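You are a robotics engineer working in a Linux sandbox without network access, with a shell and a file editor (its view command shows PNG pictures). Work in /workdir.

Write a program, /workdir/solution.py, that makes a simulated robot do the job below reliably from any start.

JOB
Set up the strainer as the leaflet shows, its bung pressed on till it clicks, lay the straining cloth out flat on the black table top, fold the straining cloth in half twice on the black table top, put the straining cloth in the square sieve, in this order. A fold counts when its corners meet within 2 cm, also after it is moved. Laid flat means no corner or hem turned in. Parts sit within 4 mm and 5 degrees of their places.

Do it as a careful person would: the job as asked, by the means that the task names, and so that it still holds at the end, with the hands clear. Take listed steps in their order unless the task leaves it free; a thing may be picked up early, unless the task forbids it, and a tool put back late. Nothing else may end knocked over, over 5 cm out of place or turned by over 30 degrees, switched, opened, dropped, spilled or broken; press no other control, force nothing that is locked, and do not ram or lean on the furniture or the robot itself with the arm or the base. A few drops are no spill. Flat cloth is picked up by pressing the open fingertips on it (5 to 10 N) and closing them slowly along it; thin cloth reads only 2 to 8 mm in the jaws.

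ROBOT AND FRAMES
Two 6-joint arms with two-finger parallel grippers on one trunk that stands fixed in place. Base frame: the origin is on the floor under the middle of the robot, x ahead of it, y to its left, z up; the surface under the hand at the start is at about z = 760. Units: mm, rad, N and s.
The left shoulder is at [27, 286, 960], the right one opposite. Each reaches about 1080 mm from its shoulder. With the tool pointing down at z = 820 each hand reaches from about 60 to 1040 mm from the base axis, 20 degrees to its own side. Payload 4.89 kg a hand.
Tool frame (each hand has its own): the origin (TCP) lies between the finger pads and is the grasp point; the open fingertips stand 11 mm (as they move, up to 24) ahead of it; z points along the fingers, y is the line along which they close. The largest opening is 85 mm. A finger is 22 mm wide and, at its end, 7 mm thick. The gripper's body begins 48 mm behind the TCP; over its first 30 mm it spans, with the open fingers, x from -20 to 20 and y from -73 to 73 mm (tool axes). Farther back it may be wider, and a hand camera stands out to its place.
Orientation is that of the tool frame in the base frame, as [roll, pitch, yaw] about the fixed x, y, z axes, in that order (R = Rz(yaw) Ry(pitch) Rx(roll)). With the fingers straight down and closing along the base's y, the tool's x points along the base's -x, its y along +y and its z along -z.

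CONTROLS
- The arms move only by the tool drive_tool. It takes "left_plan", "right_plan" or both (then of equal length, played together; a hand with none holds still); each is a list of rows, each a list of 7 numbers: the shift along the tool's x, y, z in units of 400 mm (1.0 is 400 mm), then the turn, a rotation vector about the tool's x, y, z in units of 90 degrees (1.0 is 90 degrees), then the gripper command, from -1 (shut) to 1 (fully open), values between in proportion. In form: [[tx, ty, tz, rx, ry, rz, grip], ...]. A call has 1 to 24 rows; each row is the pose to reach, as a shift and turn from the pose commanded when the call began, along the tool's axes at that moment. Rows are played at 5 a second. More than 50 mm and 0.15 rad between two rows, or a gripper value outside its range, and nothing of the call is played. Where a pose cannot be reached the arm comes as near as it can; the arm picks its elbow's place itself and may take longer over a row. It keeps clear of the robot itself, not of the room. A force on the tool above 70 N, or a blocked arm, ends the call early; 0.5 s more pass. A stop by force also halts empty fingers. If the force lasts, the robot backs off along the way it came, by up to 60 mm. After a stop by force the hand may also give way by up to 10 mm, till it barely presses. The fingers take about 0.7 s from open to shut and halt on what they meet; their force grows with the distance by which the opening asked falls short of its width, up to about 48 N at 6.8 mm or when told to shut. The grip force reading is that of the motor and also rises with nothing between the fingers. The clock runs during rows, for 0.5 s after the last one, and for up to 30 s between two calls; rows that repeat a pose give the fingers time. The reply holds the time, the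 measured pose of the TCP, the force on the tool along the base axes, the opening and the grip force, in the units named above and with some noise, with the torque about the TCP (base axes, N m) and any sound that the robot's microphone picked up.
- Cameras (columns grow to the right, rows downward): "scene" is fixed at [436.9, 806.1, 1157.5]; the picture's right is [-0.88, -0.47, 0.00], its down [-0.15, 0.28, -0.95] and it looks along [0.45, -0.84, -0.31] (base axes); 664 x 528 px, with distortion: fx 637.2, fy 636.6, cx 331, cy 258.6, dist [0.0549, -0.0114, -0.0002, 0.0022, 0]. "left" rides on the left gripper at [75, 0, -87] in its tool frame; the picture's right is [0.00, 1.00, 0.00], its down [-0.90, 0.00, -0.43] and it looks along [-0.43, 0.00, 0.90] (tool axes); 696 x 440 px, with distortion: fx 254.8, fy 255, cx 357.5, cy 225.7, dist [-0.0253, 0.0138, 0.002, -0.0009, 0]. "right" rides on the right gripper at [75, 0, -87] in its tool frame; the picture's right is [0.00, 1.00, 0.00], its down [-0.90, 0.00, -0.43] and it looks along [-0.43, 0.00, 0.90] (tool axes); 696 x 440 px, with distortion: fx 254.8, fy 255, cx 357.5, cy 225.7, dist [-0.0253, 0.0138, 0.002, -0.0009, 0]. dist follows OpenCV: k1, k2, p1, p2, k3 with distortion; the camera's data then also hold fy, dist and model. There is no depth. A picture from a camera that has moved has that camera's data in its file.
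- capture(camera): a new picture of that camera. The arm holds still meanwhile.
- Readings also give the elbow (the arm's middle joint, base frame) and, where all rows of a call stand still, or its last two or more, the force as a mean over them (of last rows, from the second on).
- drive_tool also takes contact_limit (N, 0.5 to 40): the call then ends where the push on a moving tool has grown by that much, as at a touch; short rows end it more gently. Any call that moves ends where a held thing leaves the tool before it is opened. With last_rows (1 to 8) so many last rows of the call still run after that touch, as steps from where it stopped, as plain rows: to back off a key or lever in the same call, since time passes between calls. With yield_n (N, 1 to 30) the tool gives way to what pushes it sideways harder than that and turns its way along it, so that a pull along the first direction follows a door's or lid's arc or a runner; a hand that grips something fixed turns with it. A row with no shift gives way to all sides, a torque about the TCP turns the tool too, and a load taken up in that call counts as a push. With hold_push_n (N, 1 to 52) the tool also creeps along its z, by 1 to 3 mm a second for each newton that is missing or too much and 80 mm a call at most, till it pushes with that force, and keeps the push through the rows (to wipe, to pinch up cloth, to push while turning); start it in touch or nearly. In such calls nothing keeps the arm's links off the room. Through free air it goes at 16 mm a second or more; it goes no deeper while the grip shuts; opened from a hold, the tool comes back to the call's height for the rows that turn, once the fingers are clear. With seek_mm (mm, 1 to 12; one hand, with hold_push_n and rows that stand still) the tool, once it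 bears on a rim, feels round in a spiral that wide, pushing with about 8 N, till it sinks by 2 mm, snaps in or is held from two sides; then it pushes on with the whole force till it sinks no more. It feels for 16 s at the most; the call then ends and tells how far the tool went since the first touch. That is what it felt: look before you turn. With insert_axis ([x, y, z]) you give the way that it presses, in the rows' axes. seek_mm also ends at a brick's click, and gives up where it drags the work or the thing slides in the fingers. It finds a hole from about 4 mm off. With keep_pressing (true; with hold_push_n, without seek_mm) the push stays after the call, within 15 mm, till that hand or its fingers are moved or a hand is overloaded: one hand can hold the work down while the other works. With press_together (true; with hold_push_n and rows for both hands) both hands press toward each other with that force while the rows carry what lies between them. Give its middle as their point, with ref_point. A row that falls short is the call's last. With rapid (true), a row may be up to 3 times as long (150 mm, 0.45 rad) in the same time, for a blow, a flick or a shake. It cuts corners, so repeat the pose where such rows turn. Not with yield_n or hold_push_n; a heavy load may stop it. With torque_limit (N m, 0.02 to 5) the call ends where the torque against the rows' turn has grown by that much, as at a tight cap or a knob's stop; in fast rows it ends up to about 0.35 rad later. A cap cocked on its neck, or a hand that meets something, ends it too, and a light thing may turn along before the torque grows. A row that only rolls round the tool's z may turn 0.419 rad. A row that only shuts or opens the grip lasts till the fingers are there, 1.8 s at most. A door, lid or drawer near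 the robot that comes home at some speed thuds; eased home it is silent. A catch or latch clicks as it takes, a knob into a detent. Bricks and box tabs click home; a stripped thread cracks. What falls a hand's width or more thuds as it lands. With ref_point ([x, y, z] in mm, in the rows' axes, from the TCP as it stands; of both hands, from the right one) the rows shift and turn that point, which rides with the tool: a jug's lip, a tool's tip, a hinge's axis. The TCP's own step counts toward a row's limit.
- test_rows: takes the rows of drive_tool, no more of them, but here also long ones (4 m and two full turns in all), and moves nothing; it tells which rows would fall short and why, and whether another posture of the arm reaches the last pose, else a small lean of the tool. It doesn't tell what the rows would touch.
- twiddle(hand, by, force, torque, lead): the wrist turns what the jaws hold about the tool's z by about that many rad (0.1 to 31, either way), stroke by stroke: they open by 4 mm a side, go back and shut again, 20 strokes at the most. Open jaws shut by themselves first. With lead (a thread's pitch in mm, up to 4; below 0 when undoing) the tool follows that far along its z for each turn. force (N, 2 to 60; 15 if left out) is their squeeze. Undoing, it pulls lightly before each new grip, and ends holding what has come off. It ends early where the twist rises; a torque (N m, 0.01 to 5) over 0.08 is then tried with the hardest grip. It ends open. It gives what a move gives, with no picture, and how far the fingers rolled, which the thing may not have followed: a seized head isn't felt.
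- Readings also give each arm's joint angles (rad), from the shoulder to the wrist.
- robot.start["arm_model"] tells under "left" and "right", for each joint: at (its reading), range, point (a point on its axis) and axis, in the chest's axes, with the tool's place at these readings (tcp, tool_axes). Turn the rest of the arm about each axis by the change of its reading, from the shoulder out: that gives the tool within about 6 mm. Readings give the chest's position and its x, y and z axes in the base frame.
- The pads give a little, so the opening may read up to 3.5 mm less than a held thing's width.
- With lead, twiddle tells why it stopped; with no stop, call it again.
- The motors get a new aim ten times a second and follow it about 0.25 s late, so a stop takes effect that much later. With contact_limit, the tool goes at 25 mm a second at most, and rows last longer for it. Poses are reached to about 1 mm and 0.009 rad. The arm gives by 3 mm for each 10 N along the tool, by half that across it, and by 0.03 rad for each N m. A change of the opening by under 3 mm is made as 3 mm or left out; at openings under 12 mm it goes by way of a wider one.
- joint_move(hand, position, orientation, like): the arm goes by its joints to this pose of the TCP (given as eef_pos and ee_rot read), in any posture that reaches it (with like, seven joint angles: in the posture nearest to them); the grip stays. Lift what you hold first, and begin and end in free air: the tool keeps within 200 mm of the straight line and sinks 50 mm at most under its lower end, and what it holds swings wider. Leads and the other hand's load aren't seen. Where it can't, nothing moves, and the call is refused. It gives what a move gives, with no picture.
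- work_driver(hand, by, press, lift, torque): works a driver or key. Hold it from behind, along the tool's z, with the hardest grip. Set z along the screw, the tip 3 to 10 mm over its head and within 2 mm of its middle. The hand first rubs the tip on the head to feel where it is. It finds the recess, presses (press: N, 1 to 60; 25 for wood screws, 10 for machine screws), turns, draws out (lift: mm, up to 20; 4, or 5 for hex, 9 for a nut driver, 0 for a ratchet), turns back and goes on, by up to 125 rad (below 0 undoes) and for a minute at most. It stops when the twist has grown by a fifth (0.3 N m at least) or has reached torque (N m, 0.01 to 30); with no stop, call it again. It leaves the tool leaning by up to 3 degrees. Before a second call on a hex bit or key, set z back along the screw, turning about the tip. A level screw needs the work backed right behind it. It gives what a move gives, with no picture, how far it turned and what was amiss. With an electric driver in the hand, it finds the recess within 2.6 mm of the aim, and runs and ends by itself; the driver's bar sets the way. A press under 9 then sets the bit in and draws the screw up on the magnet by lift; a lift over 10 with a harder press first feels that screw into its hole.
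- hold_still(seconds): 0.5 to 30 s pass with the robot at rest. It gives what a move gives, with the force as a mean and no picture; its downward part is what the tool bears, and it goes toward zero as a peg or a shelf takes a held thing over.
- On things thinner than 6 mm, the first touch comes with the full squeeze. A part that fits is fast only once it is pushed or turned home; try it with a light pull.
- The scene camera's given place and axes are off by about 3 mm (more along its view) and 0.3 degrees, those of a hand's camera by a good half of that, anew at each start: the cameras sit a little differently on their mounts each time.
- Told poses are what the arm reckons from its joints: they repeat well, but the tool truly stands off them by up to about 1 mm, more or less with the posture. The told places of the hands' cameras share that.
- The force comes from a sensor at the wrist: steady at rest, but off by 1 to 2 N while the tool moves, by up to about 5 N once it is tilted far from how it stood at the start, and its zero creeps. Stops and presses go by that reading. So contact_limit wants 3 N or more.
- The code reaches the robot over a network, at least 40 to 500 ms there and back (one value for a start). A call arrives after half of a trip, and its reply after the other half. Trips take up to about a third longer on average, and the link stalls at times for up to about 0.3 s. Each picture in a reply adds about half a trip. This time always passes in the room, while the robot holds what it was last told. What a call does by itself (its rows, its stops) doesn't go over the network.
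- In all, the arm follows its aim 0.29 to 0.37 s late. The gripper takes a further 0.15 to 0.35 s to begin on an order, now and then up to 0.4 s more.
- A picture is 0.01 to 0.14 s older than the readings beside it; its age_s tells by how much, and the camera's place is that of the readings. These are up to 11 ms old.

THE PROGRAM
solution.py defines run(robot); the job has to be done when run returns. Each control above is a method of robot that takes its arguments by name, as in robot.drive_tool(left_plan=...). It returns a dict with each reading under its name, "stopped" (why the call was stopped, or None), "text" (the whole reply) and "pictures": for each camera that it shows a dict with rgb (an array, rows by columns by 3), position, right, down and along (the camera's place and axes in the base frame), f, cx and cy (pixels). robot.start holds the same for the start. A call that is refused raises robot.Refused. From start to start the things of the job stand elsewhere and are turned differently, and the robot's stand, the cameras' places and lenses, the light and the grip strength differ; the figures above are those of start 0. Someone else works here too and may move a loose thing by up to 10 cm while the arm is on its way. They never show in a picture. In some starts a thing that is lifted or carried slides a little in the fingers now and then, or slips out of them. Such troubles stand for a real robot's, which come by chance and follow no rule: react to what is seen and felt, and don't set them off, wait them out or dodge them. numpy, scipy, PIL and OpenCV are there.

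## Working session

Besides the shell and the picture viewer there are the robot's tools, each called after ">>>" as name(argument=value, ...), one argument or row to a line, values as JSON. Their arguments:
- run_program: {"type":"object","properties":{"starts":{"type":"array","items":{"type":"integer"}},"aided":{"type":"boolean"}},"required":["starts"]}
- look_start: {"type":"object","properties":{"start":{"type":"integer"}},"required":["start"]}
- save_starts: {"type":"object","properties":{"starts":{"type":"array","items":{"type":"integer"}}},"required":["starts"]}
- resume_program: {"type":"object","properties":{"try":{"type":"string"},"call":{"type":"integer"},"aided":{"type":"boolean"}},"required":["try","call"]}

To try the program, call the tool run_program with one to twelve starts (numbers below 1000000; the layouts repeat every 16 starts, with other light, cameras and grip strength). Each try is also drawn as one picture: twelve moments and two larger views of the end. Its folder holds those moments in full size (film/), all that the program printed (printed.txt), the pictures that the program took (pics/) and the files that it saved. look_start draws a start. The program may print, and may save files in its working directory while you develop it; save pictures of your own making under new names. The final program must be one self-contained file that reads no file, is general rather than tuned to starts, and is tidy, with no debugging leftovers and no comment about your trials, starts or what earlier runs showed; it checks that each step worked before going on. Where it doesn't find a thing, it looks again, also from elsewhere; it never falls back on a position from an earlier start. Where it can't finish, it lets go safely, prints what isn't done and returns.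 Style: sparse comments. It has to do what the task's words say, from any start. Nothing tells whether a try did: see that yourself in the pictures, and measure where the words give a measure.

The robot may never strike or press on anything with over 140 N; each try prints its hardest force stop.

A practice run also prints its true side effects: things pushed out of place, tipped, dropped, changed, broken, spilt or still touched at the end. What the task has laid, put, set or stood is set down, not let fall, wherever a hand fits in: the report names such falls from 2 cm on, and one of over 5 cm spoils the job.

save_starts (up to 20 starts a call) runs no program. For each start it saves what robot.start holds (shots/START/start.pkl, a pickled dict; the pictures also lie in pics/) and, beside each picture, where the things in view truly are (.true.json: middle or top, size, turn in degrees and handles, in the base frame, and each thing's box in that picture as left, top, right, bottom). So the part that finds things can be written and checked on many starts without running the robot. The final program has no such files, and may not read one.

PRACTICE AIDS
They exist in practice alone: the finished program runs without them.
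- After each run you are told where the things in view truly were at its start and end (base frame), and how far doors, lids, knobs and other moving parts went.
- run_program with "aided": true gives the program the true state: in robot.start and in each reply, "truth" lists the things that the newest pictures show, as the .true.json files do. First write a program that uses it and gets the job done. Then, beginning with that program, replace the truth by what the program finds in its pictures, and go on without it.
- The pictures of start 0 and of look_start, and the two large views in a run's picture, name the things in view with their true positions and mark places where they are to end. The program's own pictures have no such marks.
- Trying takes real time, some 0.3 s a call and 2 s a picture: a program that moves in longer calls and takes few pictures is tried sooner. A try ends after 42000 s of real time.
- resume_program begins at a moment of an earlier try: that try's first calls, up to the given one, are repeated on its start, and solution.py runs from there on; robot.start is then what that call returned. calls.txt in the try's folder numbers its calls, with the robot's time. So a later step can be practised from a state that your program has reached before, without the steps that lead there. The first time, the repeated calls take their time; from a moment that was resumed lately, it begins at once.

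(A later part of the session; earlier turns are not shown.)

```bash
cd /workdir; sed -n 1,400p dev/f_strainer.py
```

```text
# ---------------------------------------------------------------- the job

class Bench:
    """Finding things, and the grasps that all parts share."""

    def __init__(self, robot):
        self.table = Table()
        self.arms = Arms(robot, self.table)
        self.pan = self.sieve = self.sighting = self.lead = None
        self.pan_lost, self.first_views = False, []

    def overview(self, shift=0.0):
        views = []
        for x, lean in ((400.0, -0.1), (690.0, 0.0)):
            self.arms.move_all({h: [(at(self.arms.pos(h), max(self.arms.pos(h)[2], TABLE + 300)),),
                                    ([x + shift, y + shift, TABLE + 440], down(0, lean), 85.0)]
                                for h, y in zip(HANDS, (260, -210))}, 48.0)
            views += [self.arms.look(h) for h in HANDS]
        return views

    def survey(self):
        table = self.table
        for shift in (0.0, 60.0, -50.0):
            views = self.overview(shift)
            pan = search_pan(views)
            if pan is not None and table.find_top(views) and table.find_board(views) and table.find_leaflet(views):
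                break
        else:
            raise Mishap("the table, the pan, the board or the leaflet can't be seen")
        self.set_pan(pan)
        table.trim_top()
        self.note_loose_things(views)
        self.first_views = views
        self.calibrate_on_pan()
        return True

    def note_loose_things(self, views):
        table = self.table
        sieve = search_sieve(views, table.grid)
        if sieve is not None:
            self.mark_sieve(sieve)
        cloth = table.cloth_in(views)
        if cloth is not None:
            table.things["cloth"] = morph(cloth, cv2.MORPH_DILATE, 1), CLOTH_HEAP

    def set_pan(self, pose):
        self.pan = pose
        grid = self.table.grid
        outer, inner = (grid.polygon(square(pose, pose[2], PAN_SIDE + extra)) for extra in (2, -12))
        self.table.things.update(pan=(outer, PAN_HEIGHT), walls=(outer & ~inner, PAN_HEIGHT))

    def mark_sieve(self, pose):
        self.table.mark("sieve", square(pose, pose[3], SIEVE_SIDE + 2), pose[2] - TABLE + 2)

    def pan_point(self, x=0.0, y=0.0, z=0.0):
        return at(self.pan, TABLE) + turn(UP * self.pan[2]) @ [x, y, z]

    def calibrate_on_pan(self):
        """Measures the pan from several sides, and with it how the left camera sits on its hand."""
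        arms = self.arms
        for _ in range(3):
            rim = self.pan_point(z=PAN_HEIGHT)
            radial = bearing(rim - arms.base["left"])
            views = [arms.inspect("left", rim, radial + h, height, ahead)
                     for h, height, ahead in ((0.1, 300, 50), (1.6, 250, 30), (-1.3, 260, 30), (-1.3, 170, 40))]
            pose, mount, share = fit_outline(views, [v.grey for v in views], pan_outline, self.pan, [20, 20, 0.2], 2,
                                             (9, 4, 2.5, 2), arms.mount["left"])
            notches = notch_evidence(views, pose)
            log("pan", pose, mount, share, notches)
            if share > 0.8 and abs(notches) > 1.5:
                pose[2] = wrap(pose[2] + (notches < 0) * np.pi / 2, np.pi)
                arms.mount["left"] = mount
                return self.set_pan(pose)
            self.search_for_pan()
        raise Mishap("the pan can't be made out")

    def search_for_pan(self):
        pose = search_pan(self.overview(np.random.uniform(-40, 40)))
        if pose is not None:
            self.set_pan(pose)

    def recheck_pan(self, view):
        """Follows small shifts of the pan; a large one is a mishap."""
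        for reaches in ((4, 2.5, 2), (14, 7, 3, 2)):
            pose, _, share = fit_outline([view], [view.grey], pan_outline, self.pan, [3, 3, 0.03], 2, reaches)
            if share > 0.7:
                break
        log("recheck", pose - self.pan, share)
        if share < 0.55:
            raise PanMoved("the pan isn't where it was")
        self.set_pan(pose)

    def best_pose(self, hand, options, opening, without):
        """Of (position, rotation, merit) the best one that the hand reaches without touching anything else."""
        arms, points = self.arms, gripper_points(opening)
        maps = [self.table.heights(without, margin) for margin in (0, 6, 15)]
        best = None
        for p, R, merit, *rest in options:
            slack = min(arms.slack(hand, p, R), arms.slack(hand, p + UP * 110, R))
            clear = [arms.clearance(p, R, points, heights) > -1.5 for heights in maps]
            score = merit + min(slack, 40) / 40 + 3 * clear[0] + sum(clear)
            hard = arms.clearance(p, R, points, self.table.heights(without + ("cloth",))) if not clear[0] else 0
            if slack > 0 and hard > -1.5 and (best is None or score > best[0]):
                best = score, p, R, *rest
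        return None if best is None else best[1:]

    def grasp(self, hand, p, R, opening, shut, widths, still_there=None):
        """Goes down to p with the fingers open, shuts them, and checks that they hold something of that width."""
        arms = self.arms
        arms.travel(hand, p + UP * 32, R, opening)
        if still_there and not still_there(arms.look(hand)):
            raise Mishap("it has been moved")
        touched = arms.move(hand, p, R, step=5.0, contact_limit=6)
        if touched and arms.pos(hand)[2] > p[2] + 6:
            arms.move(hand, p + UP * 50)
            raise Mishap("the fingers met something on the way down")
        if touched:
            arms.move(hand, arms.pos(hand) + UP * 0.8)
        arms.jaws(hand, shut)
        if not widths[0] < arms.width(hand) < widths[1]:
            arms.jaws(hand, opening)
            arms.move(hand, p + UP * 50)
            raise Mishap("the fingers didn't get hold of it")

    def let_go(self, hand, opening, rise=45.0):
        arms = self.arms
        arms.jaws(hand, opening)
        arms.load[hand] = np.zeros((0, 3))
        arms.move(hand, arms.pos(hand) - arms.rot(hand)[:, 2] * rise, step=20.0)

    def set_down(self, hand, p, R, opening):
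        """Lowers what the hand holds till it stands, about at the pose p, and lets go."""
        arms = self.arms
        arms.travel(hand, p + UP * 14, R, step=32.0)
        arms.move(hand, p - UP * 8, R, step=4.0, contact_limit=4)
        self.let_go(hand, opening)

    def free_spot(self, size, yaws, without=(), near=(480.0, 0.0), hands=HANDS):
        """The place and yaw for a rectangle on the bare table, within the hands' reach and near a given place."""
        grid, room = self.table.grid, self.table.room(without).astype(np.float32)
        reach = np.max([np.linalg.norm(grid.xy - self.arms.base[h][:2], axis=2) for h in hands], axis=0)
        cost = 0.03 * np.linalg.norm(grid.xy - near[:2], axis=2)
        cost += np.maximum(reach - 760, 0) + np.maximum(340 - grid.xy[..., 0], 0)
        half = norm(size) / 2 + grid.step
        window = Grid((-half, -half), (half, half), grid.step)
        best = None
        for k, yaw in enumerate(yaws):
            kernel = window.polygon(square((0, 0), yaw, *size)).astype(np.uint8)
            taken = cv2.filter2D((room == 0).astype(np.float32), -1, kernel / kernel.sum())
            score = np.minimum(cv2.erode(room, kernel), 30) - 300 * taken - cost - 0.5 * k
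            cell = np.unravel_index(np.argmax(score), grid.shape)
            if best is None or score[cell] > best[0]:
                best = score[cell], grid.place(cell), yaw
        return best[1:]

    def recover(self):
        """After a mishap: sets down whatever a hand still holds, and lifts both hands clear."""
        arms = self.arms
        arms.rest()
        for hand in HANDS:
            try:
                if len(arms.load[hand]):
                    self.lead = arms.pos(hand) + arms.rot(hand) @ arms.load[hand].mean(0)
                if len(arms.load[hand]) and arms.width(hand) > 0.6 and arms.asked[hand] < arms.width(hand):
                    p, R = arms.pos(hand), arms.rot(hand)
                    load = arms.load[hand] @ R.T
                    middle, size, angle = cv2.minAreaRect(load[:, :2].astype(np.float32))
                    spot, _ = self.free_spot(np.array(size) + 60, [np.radians(angle)], near=p, hands=(hand,))
                    self.set_down(hand, at(spot - middle, TABLE - load[:, 2].min()), R, arms.width(hand) + 16)
                    self.lead = spot
            except Mishap as mishap:
                print("while setting down:", mishap)
            arms.load[hand] = np.zeros((0, 3))
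            try:
                if arms.asked[hand] < 14:
                    arms.jaws(hand, arms.width(hand) + 14)
                arms.move(hand, at(arms.pos(hand), max(arms.pos(hand)[2], TABLE + 150)), step=25.0)
            except Mishap as mishap:
                print("while lifting clear:", mishap)
                with suppress(Mishap):
                    arms.move(hand, arms.pos(hand) + UP * 40, down(heading_of(arms.rot(hand))), step=10.0)
        arms.part()

    def persist(self, what, step, tries):
        """Repeats a step till it reports that its work is done."""
        for _ in range(tries):
            try:
                if self.pan_lost:
                    self.search_for_pan()
                    self.calibrate_on_pan()
                    self.pan_lost = False
                if step():
                    return
            except Mishap as mishap:
                print(f"{what}: {mishap}")
                self.pan_lost |= isinstance(mishap, PanMoved)
                self.recover()
                self.sighting = None
        raise GiveUp(f"no success with {what}")


class Strainer(Bench):
    """The leaflet's steps: bung, bars, sieve."""

    def __init__(self, robot):
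        super().__init__(robot)
        self.filled, self.misses, self.strays = set(), [], []
        self.pressed = False

    def look_round(self):
        views = self.overview(np.random.uniform(-40, 40))
        self.note_loose_things(views)
        return views

    def nearer_hand(self, p, reach=860):
        return "left" if norm((p[:3] - self.arms.base["left"])[:2]) < reach or p[1] > -60 else "right"

    # ------------------------------------------------------------ bung

    def measure_bung(self, hand, near):
        """The bung's middle, the direction of its closed end, and a picture from above."""
        radial = bearing(near - self.arms.base[hand])
        views = [self.arms.inspect(hand, near, radial, 230, 100)]
        outline = red_blob(views[0], near)
        if outline is not None:
            near = views[0].on_plane(outline.mean(0), near[2])
        views.append(self.arms.inspect(hand, near, radial, 180, 0))
        found = fit_bung(views, near) or fit_bung(views[1:], near)
        if found is None:
            raise Mishap("the bung isn't where it was")
        centre, axis = found
        if centre[2] < TABLE + BUNG_SIZE / 2 + 5 and not self.table.grid.value(self.table.things["pan"][0], centre)[0]:
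            centre = views[1].on_plane(views[1].project(centre), TABLE + BUNG_SIZE / 2)
        view = views[1]
        if axis[2] < 0.5:
            view = self.arms.inspect(hand, centre, radial + wrap(bearing(axis) - radial, np.pi), 160, 110)
            axis = axis * np.sign(axis @ (view.pos - centre))
        return centre, -axis if shows_hole(view, centre, axis) else axis, views[1]

    def take_bung(self, hand, centre, view, frames, bite):
        """Grips the bung in the best of some (rotation, merit), keeping the fingertips off the cloth."""
        arms, options = self.arms, []
        light = np.log(whiteness(view) + 20)
        for R, merit in frames:
            p = centre - R[:, 2] * (tip_length(BUNG_SIZE) - bite)
            feet = box_corners(np.linspace(-13, 13, 7), (-27, -22, -18, -15, 15, 18, 22, 27), (0,))
            feet = at(centre, TABLE + 6) + feet @ turn(UP * heading_of(R)).T
            swing = abs(wrap(heading_of(R) - heading_of(arms.rot(hand))))
            options.append((p, R, merit - 0.1 * swing - 12 * view.sample(light, feet).mean()))
        pose = self.best_pose(hand, options, 36, ("bung", "pan", "cloth"))
        if pose is None:
            return None
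        self.grasp(hand, *pose, 36, 17, (19.5, 26))
        p, R = arms.pos(hand), arms.rot(hand)
        held = R.T @ (centre - p) * [1, 0, 1]
        arms.load[hand] = held + box_corners((-12, 12), (-12, 12), (-12, 12)) @ R
        arms.move(hand, p + UP * 25, step=12.0)
        return held

    def put_bung_down(self, hand, held, frames):
        place = at(self.free_spot(np.array([90.0, 90.0]), [0.0])[0], TABLE + BUNG_SIZE / 2)
        options = []
        for swing in np.radians(np.arange(-180, 180, 15)):
            for R in (turn(UP * swing) @ R for R in frames):
                options.append((place - R @ held, R, -0.2 * abs(wrap(heading_of(R) - heading_of(self.arms.rot(hand))))))
        pose = self.best_pose(hand, options, 36, ())
        if pose is None:
            raise Mishap("no way to set the bung down")
        self.set_down(hand, *pose, 44)
        return place

    def turn_bung(self, hand, centre, axis, view):
        """Gives a bung that isn't upright a quarter turn, or else brings it to where there is room for that."""
        lying = abs(axis[2]) < 0.5
        headings = bearing(axis) + np.array([0, np.pi]) if lying else np.radians(np.arange(-180, 180, 20))
        frames = [(down(h, lean), 0.0) for h in headings for lean in (0.58, -0.99)
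                  if not lying or lean * (toward(h) @ axis) < 0]
        held = self.take_bung(hand, centre, view, frames, 2.0)
        if held is not None:
            R = self.arms.rot(hand)
            return self.put_bung_down(hand, held, [turn(unit(np.cross(UP, R[:, 2])) * np.pi / 2) @ R])
        held = self.take_bung(hand, centre, view, [(down(h, lean), -abs(lean)) for h in headings for lean in (0, 0.3, -0.3)], 5.0)
        if held is None:
            raise Mishap("no way to reach the bung")
        return self.put_bung_down(hand, held, [self.arms.rot(hand)])

    def press_bung(self, held):
        """Sets the held bung on the nipple and pushes till it clicks."""
        arms = self.arms
        grip = arms.rot("left")
        nipple = self.pan_point(z=NIPPLE_TOP + BUNG_SIZE / 2)
        options = []
        for swing in np.radians(np.arange(-180, 180, 15)):
            R = turn(UP * swing) @ grip
            options.append((nipple - R @ held, R, -0.2 * abs(wrap(heading_of(R) - bearing(nipple - arms.base["left"])))))
        pose = self.best_pose("left", options, 40, ("pan",))
        if pose is None:
            raise Mishap("no way to reach the nipple")
        p, R = pose
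        arms.travel("left", p + UP * 130, R, step=36.0)
        self.recheck_pan(arms.look("left"))
        p = self.pan_point(z=NIPPLE_TOP + BUNG_SIZE / 2) - R @ held
        arms.move("left", p + UP * 8, R, step=30.0)
        arms.settle("left", p + UP * 8, R)
        arms.sounds = ""
        arms.move("left", p - UP * 16, R, step=3.0, contact_limit=6)
        log("touch", arms.pos("left") - p, arms.force("left"))
        arms.load["left"] = np.zeros((0, 3))
        for force in (20, 33, 45):
            if not self.clicked():
                seek = {"seek_mm": 4} if arms.pos("left")[2] > p[2] - 3 else {}
                arms.play({"left": [(arms.pos("left"), arms.rot("left"), 0.0)] * 8},
                          hold_push_n=force, insert_axis=(R.T @ -UP).tolist(), **seek)
        log("pushed", arms.pos("left") - p, arms.force("left"))
        self.let_go("left", 40, 70)

    def clicked(self):
        return "snap" in self.arms.sounds or "click" in self.arms.sounds

    def push_bung_home(self, centre):
        """Presses on the bung's top with the shut fingertips."""
        arms = self.arms
        top = centre + UP * (BUNG_SIZE / 2 + tip_length(0))
        options = [(top, down(h), -abs(wrap(h - heading_of(arms.rot("left"))))) for h in np.radians(np.arange(0, 360, 15))]
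        pose = self.best_pose("left", options, 0, ("pan",))
        if pose is None:
            raise Mishap("no way to reach the nipple")
        arms.travel("left", top + UP * 60, pose[1], 0.0)
        arms.move("left", top + UP * 6, pose[1], step=25.0)
        arms.settle("left", top + UP * 6, pose[1])
        arms.move("left", top - UP * 8, pose[1], step=3.0, contact_limit=6)
        for force in (20, 36, 52):
            arms.play({"left": [(arms.pos("left"), arms.rot("left"), 0.0)] * 8}, hold_push_n=force)
        log("pressed", arms.pos("left") - top, arms.force("left"))
        arms.move("left", top + UP * 60, step=20.0)

    def fit_bung_step(self):
        if self.sighting is None:
            self.sighting = search_bung(self.look_round(), self.table.grid)
            if self.sighting is None:
                return False
        near, self.sighting = self.sighting, None
        hand = self.nearer_hand(near)
        centre, axis, view = self.measure_bung(hand, near)
        log("bung", centre, axis, centre - self.pan_point())
        if axis[2] < 0.5:
            self.sighting = self.turn_bung(hand, centre, axis, view)
            return False
        if norm((centre - self.pan_point())[:2]) < 100:
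            self.recheck_pan(view)
        if norm((centre - self.pan_point())[:2]) < 5:
            if centre[2] < TABLE + BUNG_SEAT + 4 and (self.clicked() or self.pressed):
                return True
            self.push_bung_home(centre)
            self.pressed = True
        else:
            frames = [(down(h, lean), -2 * lean) for h in np.radians(np.arange(-180, 180, 15)) for lean in (0, 0.15, 0.3)]
            held = self.take_bung(hand, centre, view, frames, 2.0)
            if held is None:
                raise Mishap("no way to reach the bung")
            if hand == "right":
                self.sighting = self.put_bung_down(hand, held, [self.arms.rot(hand)])
                return False
            self.press_bung(held)
        self.sighting = self.pan_point(z=BUNG_SEAT)
        return False

    # ------------------------------------------------------------ bars

    def seat(self, notch):
        return self.pan_point(0, NOTCHES[notch], NOTCH_FLOOR + BAR_HEIGHT / 2)

    def loose_bars(self, view, z, near=None):
        """The bars in a picture that aren't in their notches."""
        table = self.table
        window = () if near is None else (near[:2] - 280, near[:2] + 280)
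        return [b for b in search_bars(view, z, *window)
                if table.grid.value(table.top & (table.leaflet == 0), b)[0]
                and all(norm(view.on_plane(view.project(b[:3]), self.seat(n)[2]) - self.seat(n)) > 25 for n in self.filled)]

    def find_bar(self):
        """A loose bar: where one was last lost, else on the rails, else anywhere."""
        arms, table = self.arms, self.table
        board = table.grid.xy[table.things["board"][0]]
        places = [(board[board[:, 0] < board[:, 0].min() + 200].mean(0), "right", BAR_ON_RAILS)]
        if self.lead is not None:
            places.insert(0, (self.lead, self.nearer_hand(at(self.lead, TABLE)), TABLE + 12))
        self.lead = None
        for place, hand, z in places:
            view = arms.inspect(hand, at(place, z), bearing(at(place, z) - arms.base[hand]) * (z < BAR_ON_RAILS), 340, 70)
            bars = [b for b in self.loose_bars(view, z, place) if not self.missed(b) and bar_clarity(view, b) > 0.25]
            if bars:
                return min(bars, key=lambda b: b[0] if z == BAR_ON_RAILS else norm(b[:2] - place[:2]))
        self.filled = self.seated_bars()
        if len(self.filled) == 3:
            return None
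        bars = [(bar_clarity(v, b) - self.missed(b), b) for v in self.look_round()
                for z in (TABLE + 12, TABLE + 50) for b in self.loose_bars(v, z)]
        return max(bars, key=lambda b: b[0])[1] if bars else None
```

```bash
cd /workdir; sed -n 400,760p dev/f_strainer.py; cat dev/lg3; cat dev/fp; cat dev/py
```

```text
        return max(bars, key=lambda b: b[0])[1] if bars else None

    def missed(self, bar):
        return sum(norm(bar[:2] - miss[:2]) < 25 for miss in self.misses)

    def measure_bar(self, hand, near):
        """A bar's pose, seen from its side and from above, and whether it lies flat. Other bars go on the map."""
        arms = self.arms
        radial = bearing(near[:3] - arms.base[hand])
        across = radial + wrap(near[3] + np.pi / 2 - radial, np.pi)
        levels = (near[2], TABLE + 8, TABLE + 38, TABLE + 66)
        views = [arms.inspect(hand, near[:3], across, 215, 100)]
        found = next((bars for bars in (self.loose_bars(views[0], z, near) for z in levels) if bars), None)
        if found is None:
            self.misses.append(near)
            raise Mishap("the bar isn't where it was")
        first, *others = sorted(found, key=lambda b: norm(b[:2] - near[:2]))
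        across = radial + wrap(first[3] + np.pi / 2 - radial, np.pi)
        views.append(arms.inspect(hand, first[:3], across, 190, 0))

        def starts():
            yield first
            for z in levels:
                for second in self.loose_bars(views[1], z, first):
                    if abs(wrap(second[3] - first[3], np.pi)) < 0.4 and norm(second[:2] - first[:2]) < 70:
                        yield from (bar_from_ends(views, [first, second]) + [0, 0, 0, 0, k] for k in (0, 0.12, -0.12))

        pose, share = first, 0.0
        for start in starts():
            fit = fit_outline(views, [whiteness(v) for v in views], bar_outline, start, [20, 20, 15, 0.2, 0.2], 3, (12, 6, 3, 2))
            if fit[2] > share and TABLE < fit[0][2] < TABLE + 100:
                pose, _, share = fit
            if share > 0.88:
                break
        log("bar", pose, share)
        if share < 0.45 or share < 0.8 and bar_clarity(views[0], pose) < 0.15:
            self.misses.append(near)
            raise Mishap("the bar can't be made out")
        if hand == "right" and share > 0.9 and not arms.mount[hand].any() and abs(pose[2] - BAR_ON_RAILS) < 8:
            pose = self.calibrate_on_bar(views, pose, across)
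        self.note_bars(others, pose)
        return pose, share > 0.88 and abs(pose[4]) < 0.05

    def note_bars(self, seen, replaced=None):
        """Puts loose bars on the map, in place of those that were noted near a pose."""
        self.strays = [b for b in self.strays if replaced is None or norm(b[:2] - replaced[:2]) > 130] + list(seen)
        taken = [self.table.grid.polygon(square(b, b[3], BAR_LENGTH, BAR_WIDTH)) for b in self.strays]
        height = max([b[2] - TABLE + BAR_HEIGHT / 2 for b in self.strays], default=0.0)
        self.table.things["bars"] = np.any(taken + [np.zeros_like(self.table.top)], axis=0), height

    def calibrate_on_bar(self, views, pose, across):
        """A bar on its rails lies at a known height, which tells how the right camera sits on its hand."""
        radial = bearing(pose[:3] - self.arms.base["right"])
        views = views + [self.arms.inspect("right", pose[:3], across + 1.5 * np.sign(radial - across + 1e-6), 240, 60)]
        start = np.r_[pose[:2], BAR_ON_RAILS, pose[3], 0]
        fitted, mount, share = fit_outline(views, [whiteness(v) for v in views], bar_outline, start,
                                           [20, 20, 0.3, 0.2, 0.002], 3, (9, 4, 2.5, 2), np.zeros(6))
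        log("calibrated", fitted, mount * [1, 1, 1, 1000, 1000, 1000], share)
        if share < 0.85:
            return pose
        self.arms.mount["right"] = mount
        return fitted

    def bar_grips(self, pose):
        """Tool poses on a bar: best a little off its middle, so that the camera sees the nearer head."""
        for flip in (0, np.pi):
            frame = bar_frame(pose) @ turn(UP * flip)
            for lean, roll in ((0, 0), (0.15, 0), (0, 0.35), (0, -0.35)):
                R = frame @ down(0, lean, roll)
                z = tip_length(BAR_WIDTH) * np.cos(lean) + 11 * np.sin(lean) - BAR_HEIGHT / 2 + 1.2 + 14 * abs(roll)
                for x in (30, 55, 85):
                    p = pose[:3] + frame @ [-x - z * np.tan(lean), -z * np.tan(roll), z]
                    yield p, R, -0.06 * x - 4 * lean - 15 * abs(roll), down(0, lean).T, x < 60 and roll == 0

    def take_bar(self, hand, pose, flat):
        """The held bar's middle and axes in the tool's frame, and whether that grip will do for the notches."""
        grip = (self.best_pose(hand, self.bar_grips(pose), 28, ("board", "pan"))
                or self.best_pose(hand, self.bar_grips(pose), 20, ("board", "pan", "bars")))
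        if grip is None:
            self.misses.append(pose)
            raise Mishap("no way to reach the bar")
        p, R, frame, neat = grip
        if flat:
            self.grasp(hand, p, R, 28, 0, (7, 13), lambda view: self.bar_fit(view, pose)[1] > 0.5)
        else:
            self.grasp(hand, p + R[:, 2] * 3, R, 32, 0, (7, 17))
        centre = self.arms.rot(hand).T @ (pose[:3] - self.arms.pos(hand)) * [1, 0, 1]
        self.arms.load[hand] = centre + box_corners(np.linspace(-121, 121, 13), (-10, 10), (-6, 5)) @ frame.T
        self.arms.move(hand, self.arms.pos(hand) + UP * 30, step=15.0)
        return centre, frame, neat and flat

    def bar_fit(self, view, pose):
        """Fits a bar that lies under the camera, starting from where its near head shows."""
        axis = bar_frame(pose)[:, 0] * np.sign(bar_frame(pose)[:, 0] @ view.tool[:, 0])
        xs = BAR_LENGTH / 2 + np.arange(-26, 26.0)
        line = pose[:3] + np.outer(xs, axis) + UP * BAR_HEIGHT / 2
        level = np.log(view.sample(whiteness(view), line) + 20)
        fall = (level[:-3] - level[3:]) * view.sees(line)[3:]
        if fall.max() < 0.15:
            return pose, 0.0
        start = np.r_[pose[:3] + axis * (xs[np.argmax(fall)] + 1.5 - BAR_LENGTH / 2), pose[3:]]
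        pose, _, share = fit_outline([view], [whiteness(view)], bar_outline, start, [4, 4, 3, 0.02, 0.05], 3, (12, 6, 3, 2))
        return pose, share

    def bar_in_hand(self, view, centre, frame):
        """The held bar's middle and axes in the tool's frame, as the picture shows them."""
        p, R = self.arms.pos("left"), self.arms.rot("left")
        axis = R @ frame[:, 0]
        start = np.r_[p + R @ centre, bearing(axis), -np.arcsin(axis[2])]
        pose, share = self.bar_fit(view, start)
        log("in hand", R.T @ (pose[:3] - p) - centre, np.degrees(pose[3:] - start[3:]), share)
        if share < 0.55:
            raise Mishap("the bar has slid in the fingers")
        return R.T @ (pose[:3] - p), R.T @ bar_frame(pose)

    def insert_bar(self, notch, centre, frame):
        """Slides the bar sideways on the rim under a light push till it sinks into its notches."""
        arms = self.arms

        def tool_pose(flip):
            target = turn(UP * (self.pan[2] + flip))
            R = target @ frame.T
            return self.seat(notch) - R @ centre, R, target

        def ease(flip):
            p, R, _ = tool_pose(flip)
            slack = min(arms.slack("left", p, R), arms.slack("left", p + UP * 130, R))
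            return min(slack, 40) - 4 * abs(wrap(heading_of(R) - heading_of(arms.rot("left"))))

        flip, rim = max((0, np.pi), key=ease), PAN_HEIGHT - NOTCH_FLOOR
        p, R, _ = tool_pose(flip)
        arms.travel("left", p + UP * 110, R, step=36.0)
        for along, sweep in ((0, 0), (0, 1.6), (0, -2.6), (1.5, 2.6), (-1.5, -2.6), (0, 4)):
            view = arms.look("left")
            self.recheck_pan(view)
            centre, frame = self.bar_in_hand(view, centre, frame)
            p, R, axes = tool_pose(flip)
            if sweep:
                arms.move("left", p + axes @ [along, 0, rim + 3], R, step=10.0)
                aside = sweep * np.interp(np.arange(24), [0, 3, 8, 18, 23], [0, 0.1, 1, -1, 0])
                arms.play({"left": [(p + axes @ [along, y, rim + 3], R, 0.0) for y in aside]},
                          hold_push_n=3, insert_axis=(R.T @ -UP).tolist())
                log("insert", along, sweep, axes.T @ (arms.pos("left") - p), arms.force("left"), arms.torque("left"))
                if arms.pos("left")[2] < p[2] + rim - 2:
                    arms.move("left", at(arms.pos("left"), p[2] - 4), step=3.0, contact_limit=7)
                log("  down", axes.T @ (arms.pos("left") - p), arms.force("left"), arms.torque("left"))
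                if arms.pos("left")[2] < p[2] + 5:
                    return self.let_go("left", 22, 50)
            arms.move("left", p + UP * (rim + 14), R, step=25.0)
        raise Mishap("the bar doesn't go into its notches")

    def seated_bars(self):
        """Which notches hold a bar, going by two pictures of the pan."""
        radial = bearing(self.pan_point() - self.arms.base["left"])
        across = radial + wrap(self.pan[2] + np.pi / 2 - radial, np.pi)
        views = [self.arms.inspect("left", self.pan_point(z=PAN_HEIGHT), across, 260, ahead) for ahead in (100, 10)]
        self.recheck_pan(views[1])
        seated = set()
        for notch in range(3):
            start = np.r_[self.seat(notch), self.pan[2], 0]
            pose, _, share = fit_outline(views, [whiteness(v) for v in views], bar_outline, start,
                                         [3, 3, 5, 0.02, 0.05], 3, (4, 2.5, 2))
            log("seated?", notch, pose - start, share)
            if share > 0.55 and norm(pose[:3] - start[:3]) < 4.5 and abs(pose[4]) < 0.03:
                seated.add(notch)
        return seated

    def fit_bars_step(self):
        arms = self.arms
        if len(self.filled) == 3:
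            self.filled = self.seated_bars()
            return len(self.filled) == 3
        near, self.sighting = self.find_bar() if self.sighting is None else self.sighting, None
        if near is None:
            return False
        hand = self.nearer_hand(near, 800)
        self.lead = near
        centre, frame, neat = self.take_bar(hand, *self.measure_bar(hand, near))
        if hand == "left" and neat:
            notch = min(set(range(3)) - self.filled)
            self.insert_bar(notch, centre, frame)
            self.filled.add(notch)
            self.lead = None
            return False
        side = np.sign(wrap(bearing(arms.rot(hand) @ frame[:, 0])))
        spot, yaw = self.free_spot(np.array([BAR_LENGTH, 70]), side * np.radians([90, 70, 110, 45, 20]))
        # Let go aslant, a bar that may be on its side comes to lie flat.
        R = turn(UP * yaw) @ turn([0 if neat else -0.7 * side, 0, 0]) @ frame.T
        self.set_down(hand, at(spot, TABLE + (BAR_HEIGHT / 2 if neat else 16)) - R @ centre, R, 28 if neat else 19)
        self.sighting = np.r_[spot, TABLE + BAR_HEIGHT / 2, yaw, 0]
        self.note_bars([self.sighting])
        return False

    # ------------------------------------------------------------ sieve

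    def measure_sieve(self, hand, near):
        arms = self.arms
        radial = bearing(near[:3] - arms.base[hand])
        views = [arms.inspect(hand, near[:3], radial, 300, 90)]
        found = search_sieve(views, self.table.grid)
        if found is None:
            raise Mishap("the sieve isn't where it was")
        pixel = views[0].project(found[:3] - UP * 12)
        starts = [np.r_[views[0].on_plane(pixel, z - 18) + UP * 18, found[3:]] for z in (near[2], TABLE + 40, TABLE + 62, TABLE + 85)]
        views.append(arms.inspect(hand, starts[0][:3], radial + 0.8, 240, 10))
        images, spread = [greenness(v) for v in views], [20, 20, 15, 0.2, 0.1, 0.1]
        pose, _, share = max((fit_outline(views, images, sieve_outline, start, spread, 2, (16, 8, 4, 2.5)) for start in [near] + starts),
                             key=lambda fit: fit[2])
        log("sieve", pose, share)
        if share < 0.6:
            raise Mishap("the sieve can't be made out")
        self.mark_sieve(pose)
        return pose

    def recheck_covered_pan(self):
        """With the sieve in it, two of the pan's walls show from over the corner between them."""
        corner = min(square(self.pan, self.pan[2], PAN_SIDE + 30), key=lambda q: norm(q - self.arms.base["left"][:2]))
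        _S["tag"] = "covered"
        view = self.arms.inspect("left", at(corner, TABLE + PAN_HEIGHT), bearing(self.pan[:2] - corner), 260, 0)
        points, outward = pan_outline(self.pan)
        shown = ((view.pos - points) * outward).sum(1) > -40
        pose, _, share = fit_outline([view], [whiteness(view)], lambda pose, _: [part[shown] for part in pan_outline(pose)],
                                     self.pan, [4, 4, 0.03], 2, (6, 4, 2.5, 2))
        log("covered", pose, pose - self.pan, share)
        if share > 0.6:
            self.set_pan(pose)

    def sieve_grips(self, pose):
        """Tool poses on the middle of each wall, with the sieve's axes seen from that wall."""
        for wall in range(4):
            frame = sieve_frame(pose) @ turn(UP * wall * np.pi / 2)
            for heading in (np.pi / 2, -np.pi / 2):
                p = pose[:3] + frame @ [SIEVE_SIDE / 2 - SIEVE_WALL / 2, 0, tip_length(0) - SIEVE_BITE]
                yield p, frame @ down(heading), frame

    def take_sieve(self, hand, pose):
        """Grips the wall from which the sieve can be brought to its next place."""
        options = []
        self.relay = self.free_spot(np.full(2, SIEVE_SIDE + 10), np.radians([0, 15, -15, 30, -30, 45]), ("sieve",))
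        for p, R, frame in self.sieve_grips(pose):
            held = R.T @ (pose[:3] - p), R.T @ frame
            ahead = self.sieve_target(hand, *held)
            if ahead is not None:
                swing = abs(wrap(heading_of(R) - heading_of(ahead[1])))
                options.append((p, R, ahead[2] - 0.15 * swing + (p[2] - pose[2]) / 20, held))
        grip = self.best_pose(hand, options, 30, ("sieve", "board", "pan", "walls"))
        if grip is None:
            return None
        p, R, (centre, frame) = grip

        def still_there(view):
            now, _, share = fit_outline([view], [greenness(view)], sieve_outline, pose, [3, 3, 3, 0.02, 0.02, 0.02], 2, (9, 4, 2.5))
            log("still", now - pose, share)
            return share > 0.7

        self.grasp(hand, p, R, 30, 0, (0.4, 8), still_there)
        centre = centre + R.T @ (p - self.arms.pos(hand)) * [1, 0, 1]
        edge = np.linspace(-105, 105, 8)
        self.arms.load[hand] = centre + box_corners(edge, edge, (-SIEVE_HEIGHT - 6, 0)) @ frame.T
        del self.table.things["sieve"]
        self.arms.move(hand, self.arms.pos(hand) + UP * 35, step=12.0)
        return centre, frame

    def sieve_target(self, hand, centre, frame):
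        """The best tool pose, and its merit, for setting the sieve down: in the pan, or where the left hand gets at it."""
        arms = self.arms
        if hand == "left":
            place, yaw = self.pan_point(z=NOTCH_FLOOR + BAR_HEIGHT + SIEVE_HEIGHT), self.pan[2]
        else:
            place, yaw = at(self.relay[0], TABLE + SIEVE_HEIGHT), self.relay[1]
        heights, points = self.table.heights(("pan", "walls", "sieve", "cloth"), 12), gripper_points(30)
        options = []
        for k in range(4):
            R = turn(UP * (yaw + k * np.pi / 2)) @ frame.T
            p = place - R @ centre
            slack = min(arms.slack(hand, p, R), arms.slack(hand, p + UP * 110, R))
            if slack > 0 and arms.clearance(p, R, points, heights) > 0:
                options.append((p, R, min(slack, 60) / 60 - norm((p - arms.base[hand])[:2]) / 1000))
        return max(options, key=lambda o: o[2]) if options else None

    def insert_sieve(self, centre, frame):
        """Lowers the sieve where it goes deepest: it may have sagged in the fingers."""
        arms = self.arms
        p, R, _ = self.sieve_target("left", centre, frame)
        arms.travel("left", p + UP * 60 + unit(at(R @ centre, 0)) * 36, R, step=30.0)
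        view = arms.look("left")
        view.clear[morph(view.tint(1) > 0.09, cv2.MORPH_DILATE, 6)] = 0
        self.recheck_pan(view)
        p, R, _ = self.sieve_target("left", centre, frame)
        above = PAN_HEIGHT - NOTCH_FLOOR - BAR_HEIGHT + 22

        def lower(nudge):
            q = p + R @ [*nudge, 0]
            arms.move_all({"left": [(at(arms.pos("left"), max(arms.pos("left")[2], p[2] + above)),), (q + UP * above, R)]}, 20.0)
            arms.move("left", q - UP * 4, R, step=3.0, contact_limit=5)
            log("insert", nudge, arms.pos("left") - q, arms.force("left"), arms.torque("left"))
            return arms.pos("left")[2] - p[2]

        stops = {}
        for nudge in ((0, 0), (4, 0), (-4, 0), (0, 4), (0, -4)):
            stops[nudge] = lower(nudge)
            if stops[nudge] < 4:
                break
        else:
            lower(min(stops, key=lambda nudge: stops[nudge] + 0.5 * norm(nudge)))
        self.let_go("left", 18, 50)

    def fit_sieve_step(self):
        if self.sighting is None:
            self.sighting = search_sieve(self.look_round(), self.table.grid)
            if self.sighting is None:
                return False
        near, self.sighting = self.sighting, None
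        hand = self.nearer_hand(near, 800)
        pose = self.measure_sieve(hand, near)
        place = self.pan_point(z=NOTCH_FLOOR + BAR_HEIGHT + SIEVE_HEIGHT)
        log("sieve off", pose[:3] - place, np.degrees(wrap(pose[3] - self.pan[2], np.pi / 2)))
        if norm(pose[:2] - place[:2]) < 3.0 and abs(pose[2] - place[2]) < 3.5 and norm(pose[4:6]) < 0.025:
            self.sieve = pose
            return True
        held = self.take_sieve(hand, pose)
        if held is None:
            raise Mishap("no way to reach the sieve")
        if hand == "left":
            self.insert_sieve(*held)
            self.sighting = np.r_[place, self.pan[2], 0, 0]
        else:
            p, R, _ = self.sieve_target(hand, *held)
            self.set_down(hand, p, R, 30)
            self.sighting = np.r_[p + R @ held[0], self.relay[1], 0, 0]
        self.mark_sieve(self.sighting)
        return False

    def do_bung(self):
        self.persist("the survey", self.survey, 3)
        self.sighting = search_bung(self.first_views, self.table.grid)
        self.persist("the bung", self.fit_bung_step, 12)

    def do_bars(self):
        self.persist("the bars", self.fit_bars_step, 26)
        self.table.things.pop("bars", None)

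    def do_sieve(self):
        self.sighting = search_sieve(self.first_views, self.table.grid)
        self.persist("the sieve", self.fit_sieve_step, 14)
#!/bin/bash
# lg3 RUN starts: actions in short, folds in detail
r=$1; shift
for s in "$@"; do echo "=== $s"; sed -n '/ASSEMBLED/,$p' /workdir/runs/${r}_start$s/log.txt | grep -E "ACT|STATE (shut|off|scooped|deeper|lif)|half|box|Stopped|in sieve|>>|the cloth|while|FINI" | grep -v "^ \|^<" | sed -E 's/\[([0-9]+) [0-9]+s (p[0-9]+)\]/\1 \2/; s/([0-9]\.[0-9])[0-9]+/\1/g; s/, /,/g; s/ 760\.//g; s/  +/ /g' | awk '/ACT (pair|hem|bulge|smooth|sweep)/{printf "%s ", $4; n=1; next} {if(n)print ""; n=0; print substr($0,1,200)}'; echo; done
#!/bin/bash
# fp RUN pics... : crops of the fold-2 pictures
d=$1; shift
/workdir/dev/py <<EOF
ims=[];r=Run('$d')
for n in map(int,'$*'.split()):
    v=r[n];t=cloth_truth(v);tag=v.meta.get('tag')
    if v.meta['cam']=='scene': c=v.project(np.array(t['centre'])+[0,-30,10]) if t else (330,300);size=260
    elif tag=='grip' or not t: c=(357,280);size=300
    else: c=v.project(np.array(t['centre']));size=290 if tag in ('half','sieve') or t['lies_open']>.35 else 180
    im=cv2.resize(cv2.getRectSubPix(bgr(v),(size,size),(float(c[0]),float(c[1]))),(350,350),interpolation=cv2.INTER_CUBIC);cv2.putText(im,f"p{n} {tag} {v.meta['cam']}",(3,14),0,.5,(0,255,255),1);ims.append(im)
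mont(ims,'/workdir/tmp/a.png',4,1)
EOF
#!/bin/bash
cd /workdir/dev; (echo "from t import *; from t import _S"; cat) | python3 -
```

```bash
cd /workdir; for r in 113_start109 115_start39 115_start111 115_start66 115_start58 108_start109; do echo "== $r"; grep -A3 -E "STATE off" runs/$r/log.txt | cut -c1-230 | head -12; done; ls runs/098*/ ; ls tmp | head -80 | tr '\n' ' '
```

```text
== 113_start109
[43 605s p15] STATE off ([(17.8, [531, 208, 100]), (17.8, [389, 178, 101])], [[554, 202, 1], [558, 203, 12], [556, 210, 1], [555, 201, 1]], 'gap', 13)
[46 612s p16]    truth [[554, 202, 761], [558, 203, 772], [556, 210, 761], [555, 201, 761]] 778.0 0.26 [11 13  9  1]
[48 614s p17]    truth [[554, 202, 761], [558, 203, 772], [556, 210, 761], [555, 201, 761]] 778.0 0.26 [11 13  9  1]
[48 614s p17] sieve [716.99 371.03 843.06  -0.3   -0.     0.  ] 1.0
== 115_start39
[323 673s p83] STATE off ([(18.5, [425, 201, 100]), (18.1, [290, 143, 100])], [[459, 196, 6], [454, 199, 2], [451, 198, 1], [453, 193, 1]], 'gap', 9)
[326 681s p84]    truth [[459, 196, 766], [454, 199, 762], [451, 198, 761], [453, 193, 761]] 777.0 0.27 [7 3 5 8]
[328 684s p85]    truth [[459, 196, 766], [454, 199, 762], [451, 198, 761], [453, 193, 761]] 777.0 0.27 [7 3 5 8]
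[328 684s p85] sieve [601.3  342.19 844.12  -1.42   0.    -0.  ] 1.0
--
[542 1189s p121] STATE off ([(18.1, [429, 210, 100]), (18.1, [302, 134, 101])], [[454, 215, 1], [451, 207, 1], [452, 212, 4], [453, 213, 2]], 'gap', 8)
[545 1197s p122]    truth [[454, 215, 761], [451, 207, 761], [452, 212, 764], [453, 213, 762]] 771.0 0.26 [8 5 2 2]
[547 1200s p123]    truth [[454, 215, 761], [451, 207, 761], [452, 212, 764], [453, 213, 762]] 771.0 0.26 [8 5 2 2]
[547 1200s p123] sieve [601.48 342.13 844.22  -1.42   0.    -0.  ] 1.0
== 115_start111
[337 800s p78] STATE off ([(18.0, [443, 324, 94]), (18.0, [330, 220, 100])], [[470, 329, 3], [464, 331, 3], [470, 330, 8], [470, 332, 1]], 'gap', 7)
[340 808s p79]    truth [[470, 329, 763], [464, 331, 763], [470, 330, 768], [470, 332, 761]] 776.0 0.27 [6 7 7 3]
[342 811s p80]    truth [[470, 329, 763], [464, 331, 763], [470, 330, 768], [470, 332, 761]] 776.0 0.27 [6 7 7 3]
[342 811s p80] sieve [679.29 359.34 844.71   1.49  -0.    -0.01] 1.0
--
[580 1357s p127] STATE off ([(18.5, [483, 319, 99]), (18.5, [351, 244, 99])], [[471, 314, 1], [499, 327, 2], [501, 332, 3], [510, 324, 6]], 'gap', 40)
[583 1365s p128]    truth [[471, 314, 761], [499, 327, 762], [501, 332, 763], [510, 324, 766]] 780.0 0.26 [30  5 12 40]
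[585 1368s p129]    truth [[471, 314, 761], [499, 327, 762], [501, 332, 763], [510, 324, 766]] 780.0 0.26 [30  5 12 40]
[585 1368s p129] sieve [679.39 359.01 844.34   1.49  -0.    -0.  ] 1.0
== 115_start66
[558 1230s p108] STATE off ([(17.9, [429, 192, 99]), (17.9, [297, 107, 98])], [[445, 195, 6], [450, 197, 5], [451, 193, 1], [450, 192, 5]], 'gap', 8)
[561 1238s p109]    truth [[445, 195, 766], [450, 197, 765], [451, 193, 761], [450, 192, 765]] 776.0 0.27 [5 5 4 5]
[563 1241s p110]    truth [[445, 195, 766], [450, 197, 765], [451, 193, 761], [450, 192, 765]] 776.0 0.27 [5 5 4 5]
[563 1241s p110] sieve [643.43 212.85 844.24   0.54  -0.     0.  ] 1.0
== 115_start58
== 108_start109
calls.txt
clock.txt
film
film.png
log.txt
meta.pkl
pics
printed.txt
solution.py
state.pkl
a.png b.png c.png c.py dense.py dev_058 dev_061 dev_071 dry.py dry2.py f2.py f3.py f4.py h.png h1 h2 h_cloth_045.py h_cloth_096.py h_cloth_107.py k1.py k2.py k3.py lay.py lay_test.py leaf.png m8_086.py replan.py s1.py sc0.png sc1.png sc2.png sc3.png seam.py sol_114.py sol_115.py t1.py t2.py t3.py t4.py table0.pkl table1.pkl table10.pkl table11.pkl table12.pkl table13.pkl table14.pkl table15.pkl table2.pkl table3.pkl table4.pkl table5.pkl table6.pkl table7.pkl table8.pkl table9.pkl v.py x091.py x_103.py x_107.py x_108.py x_109.py 
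```

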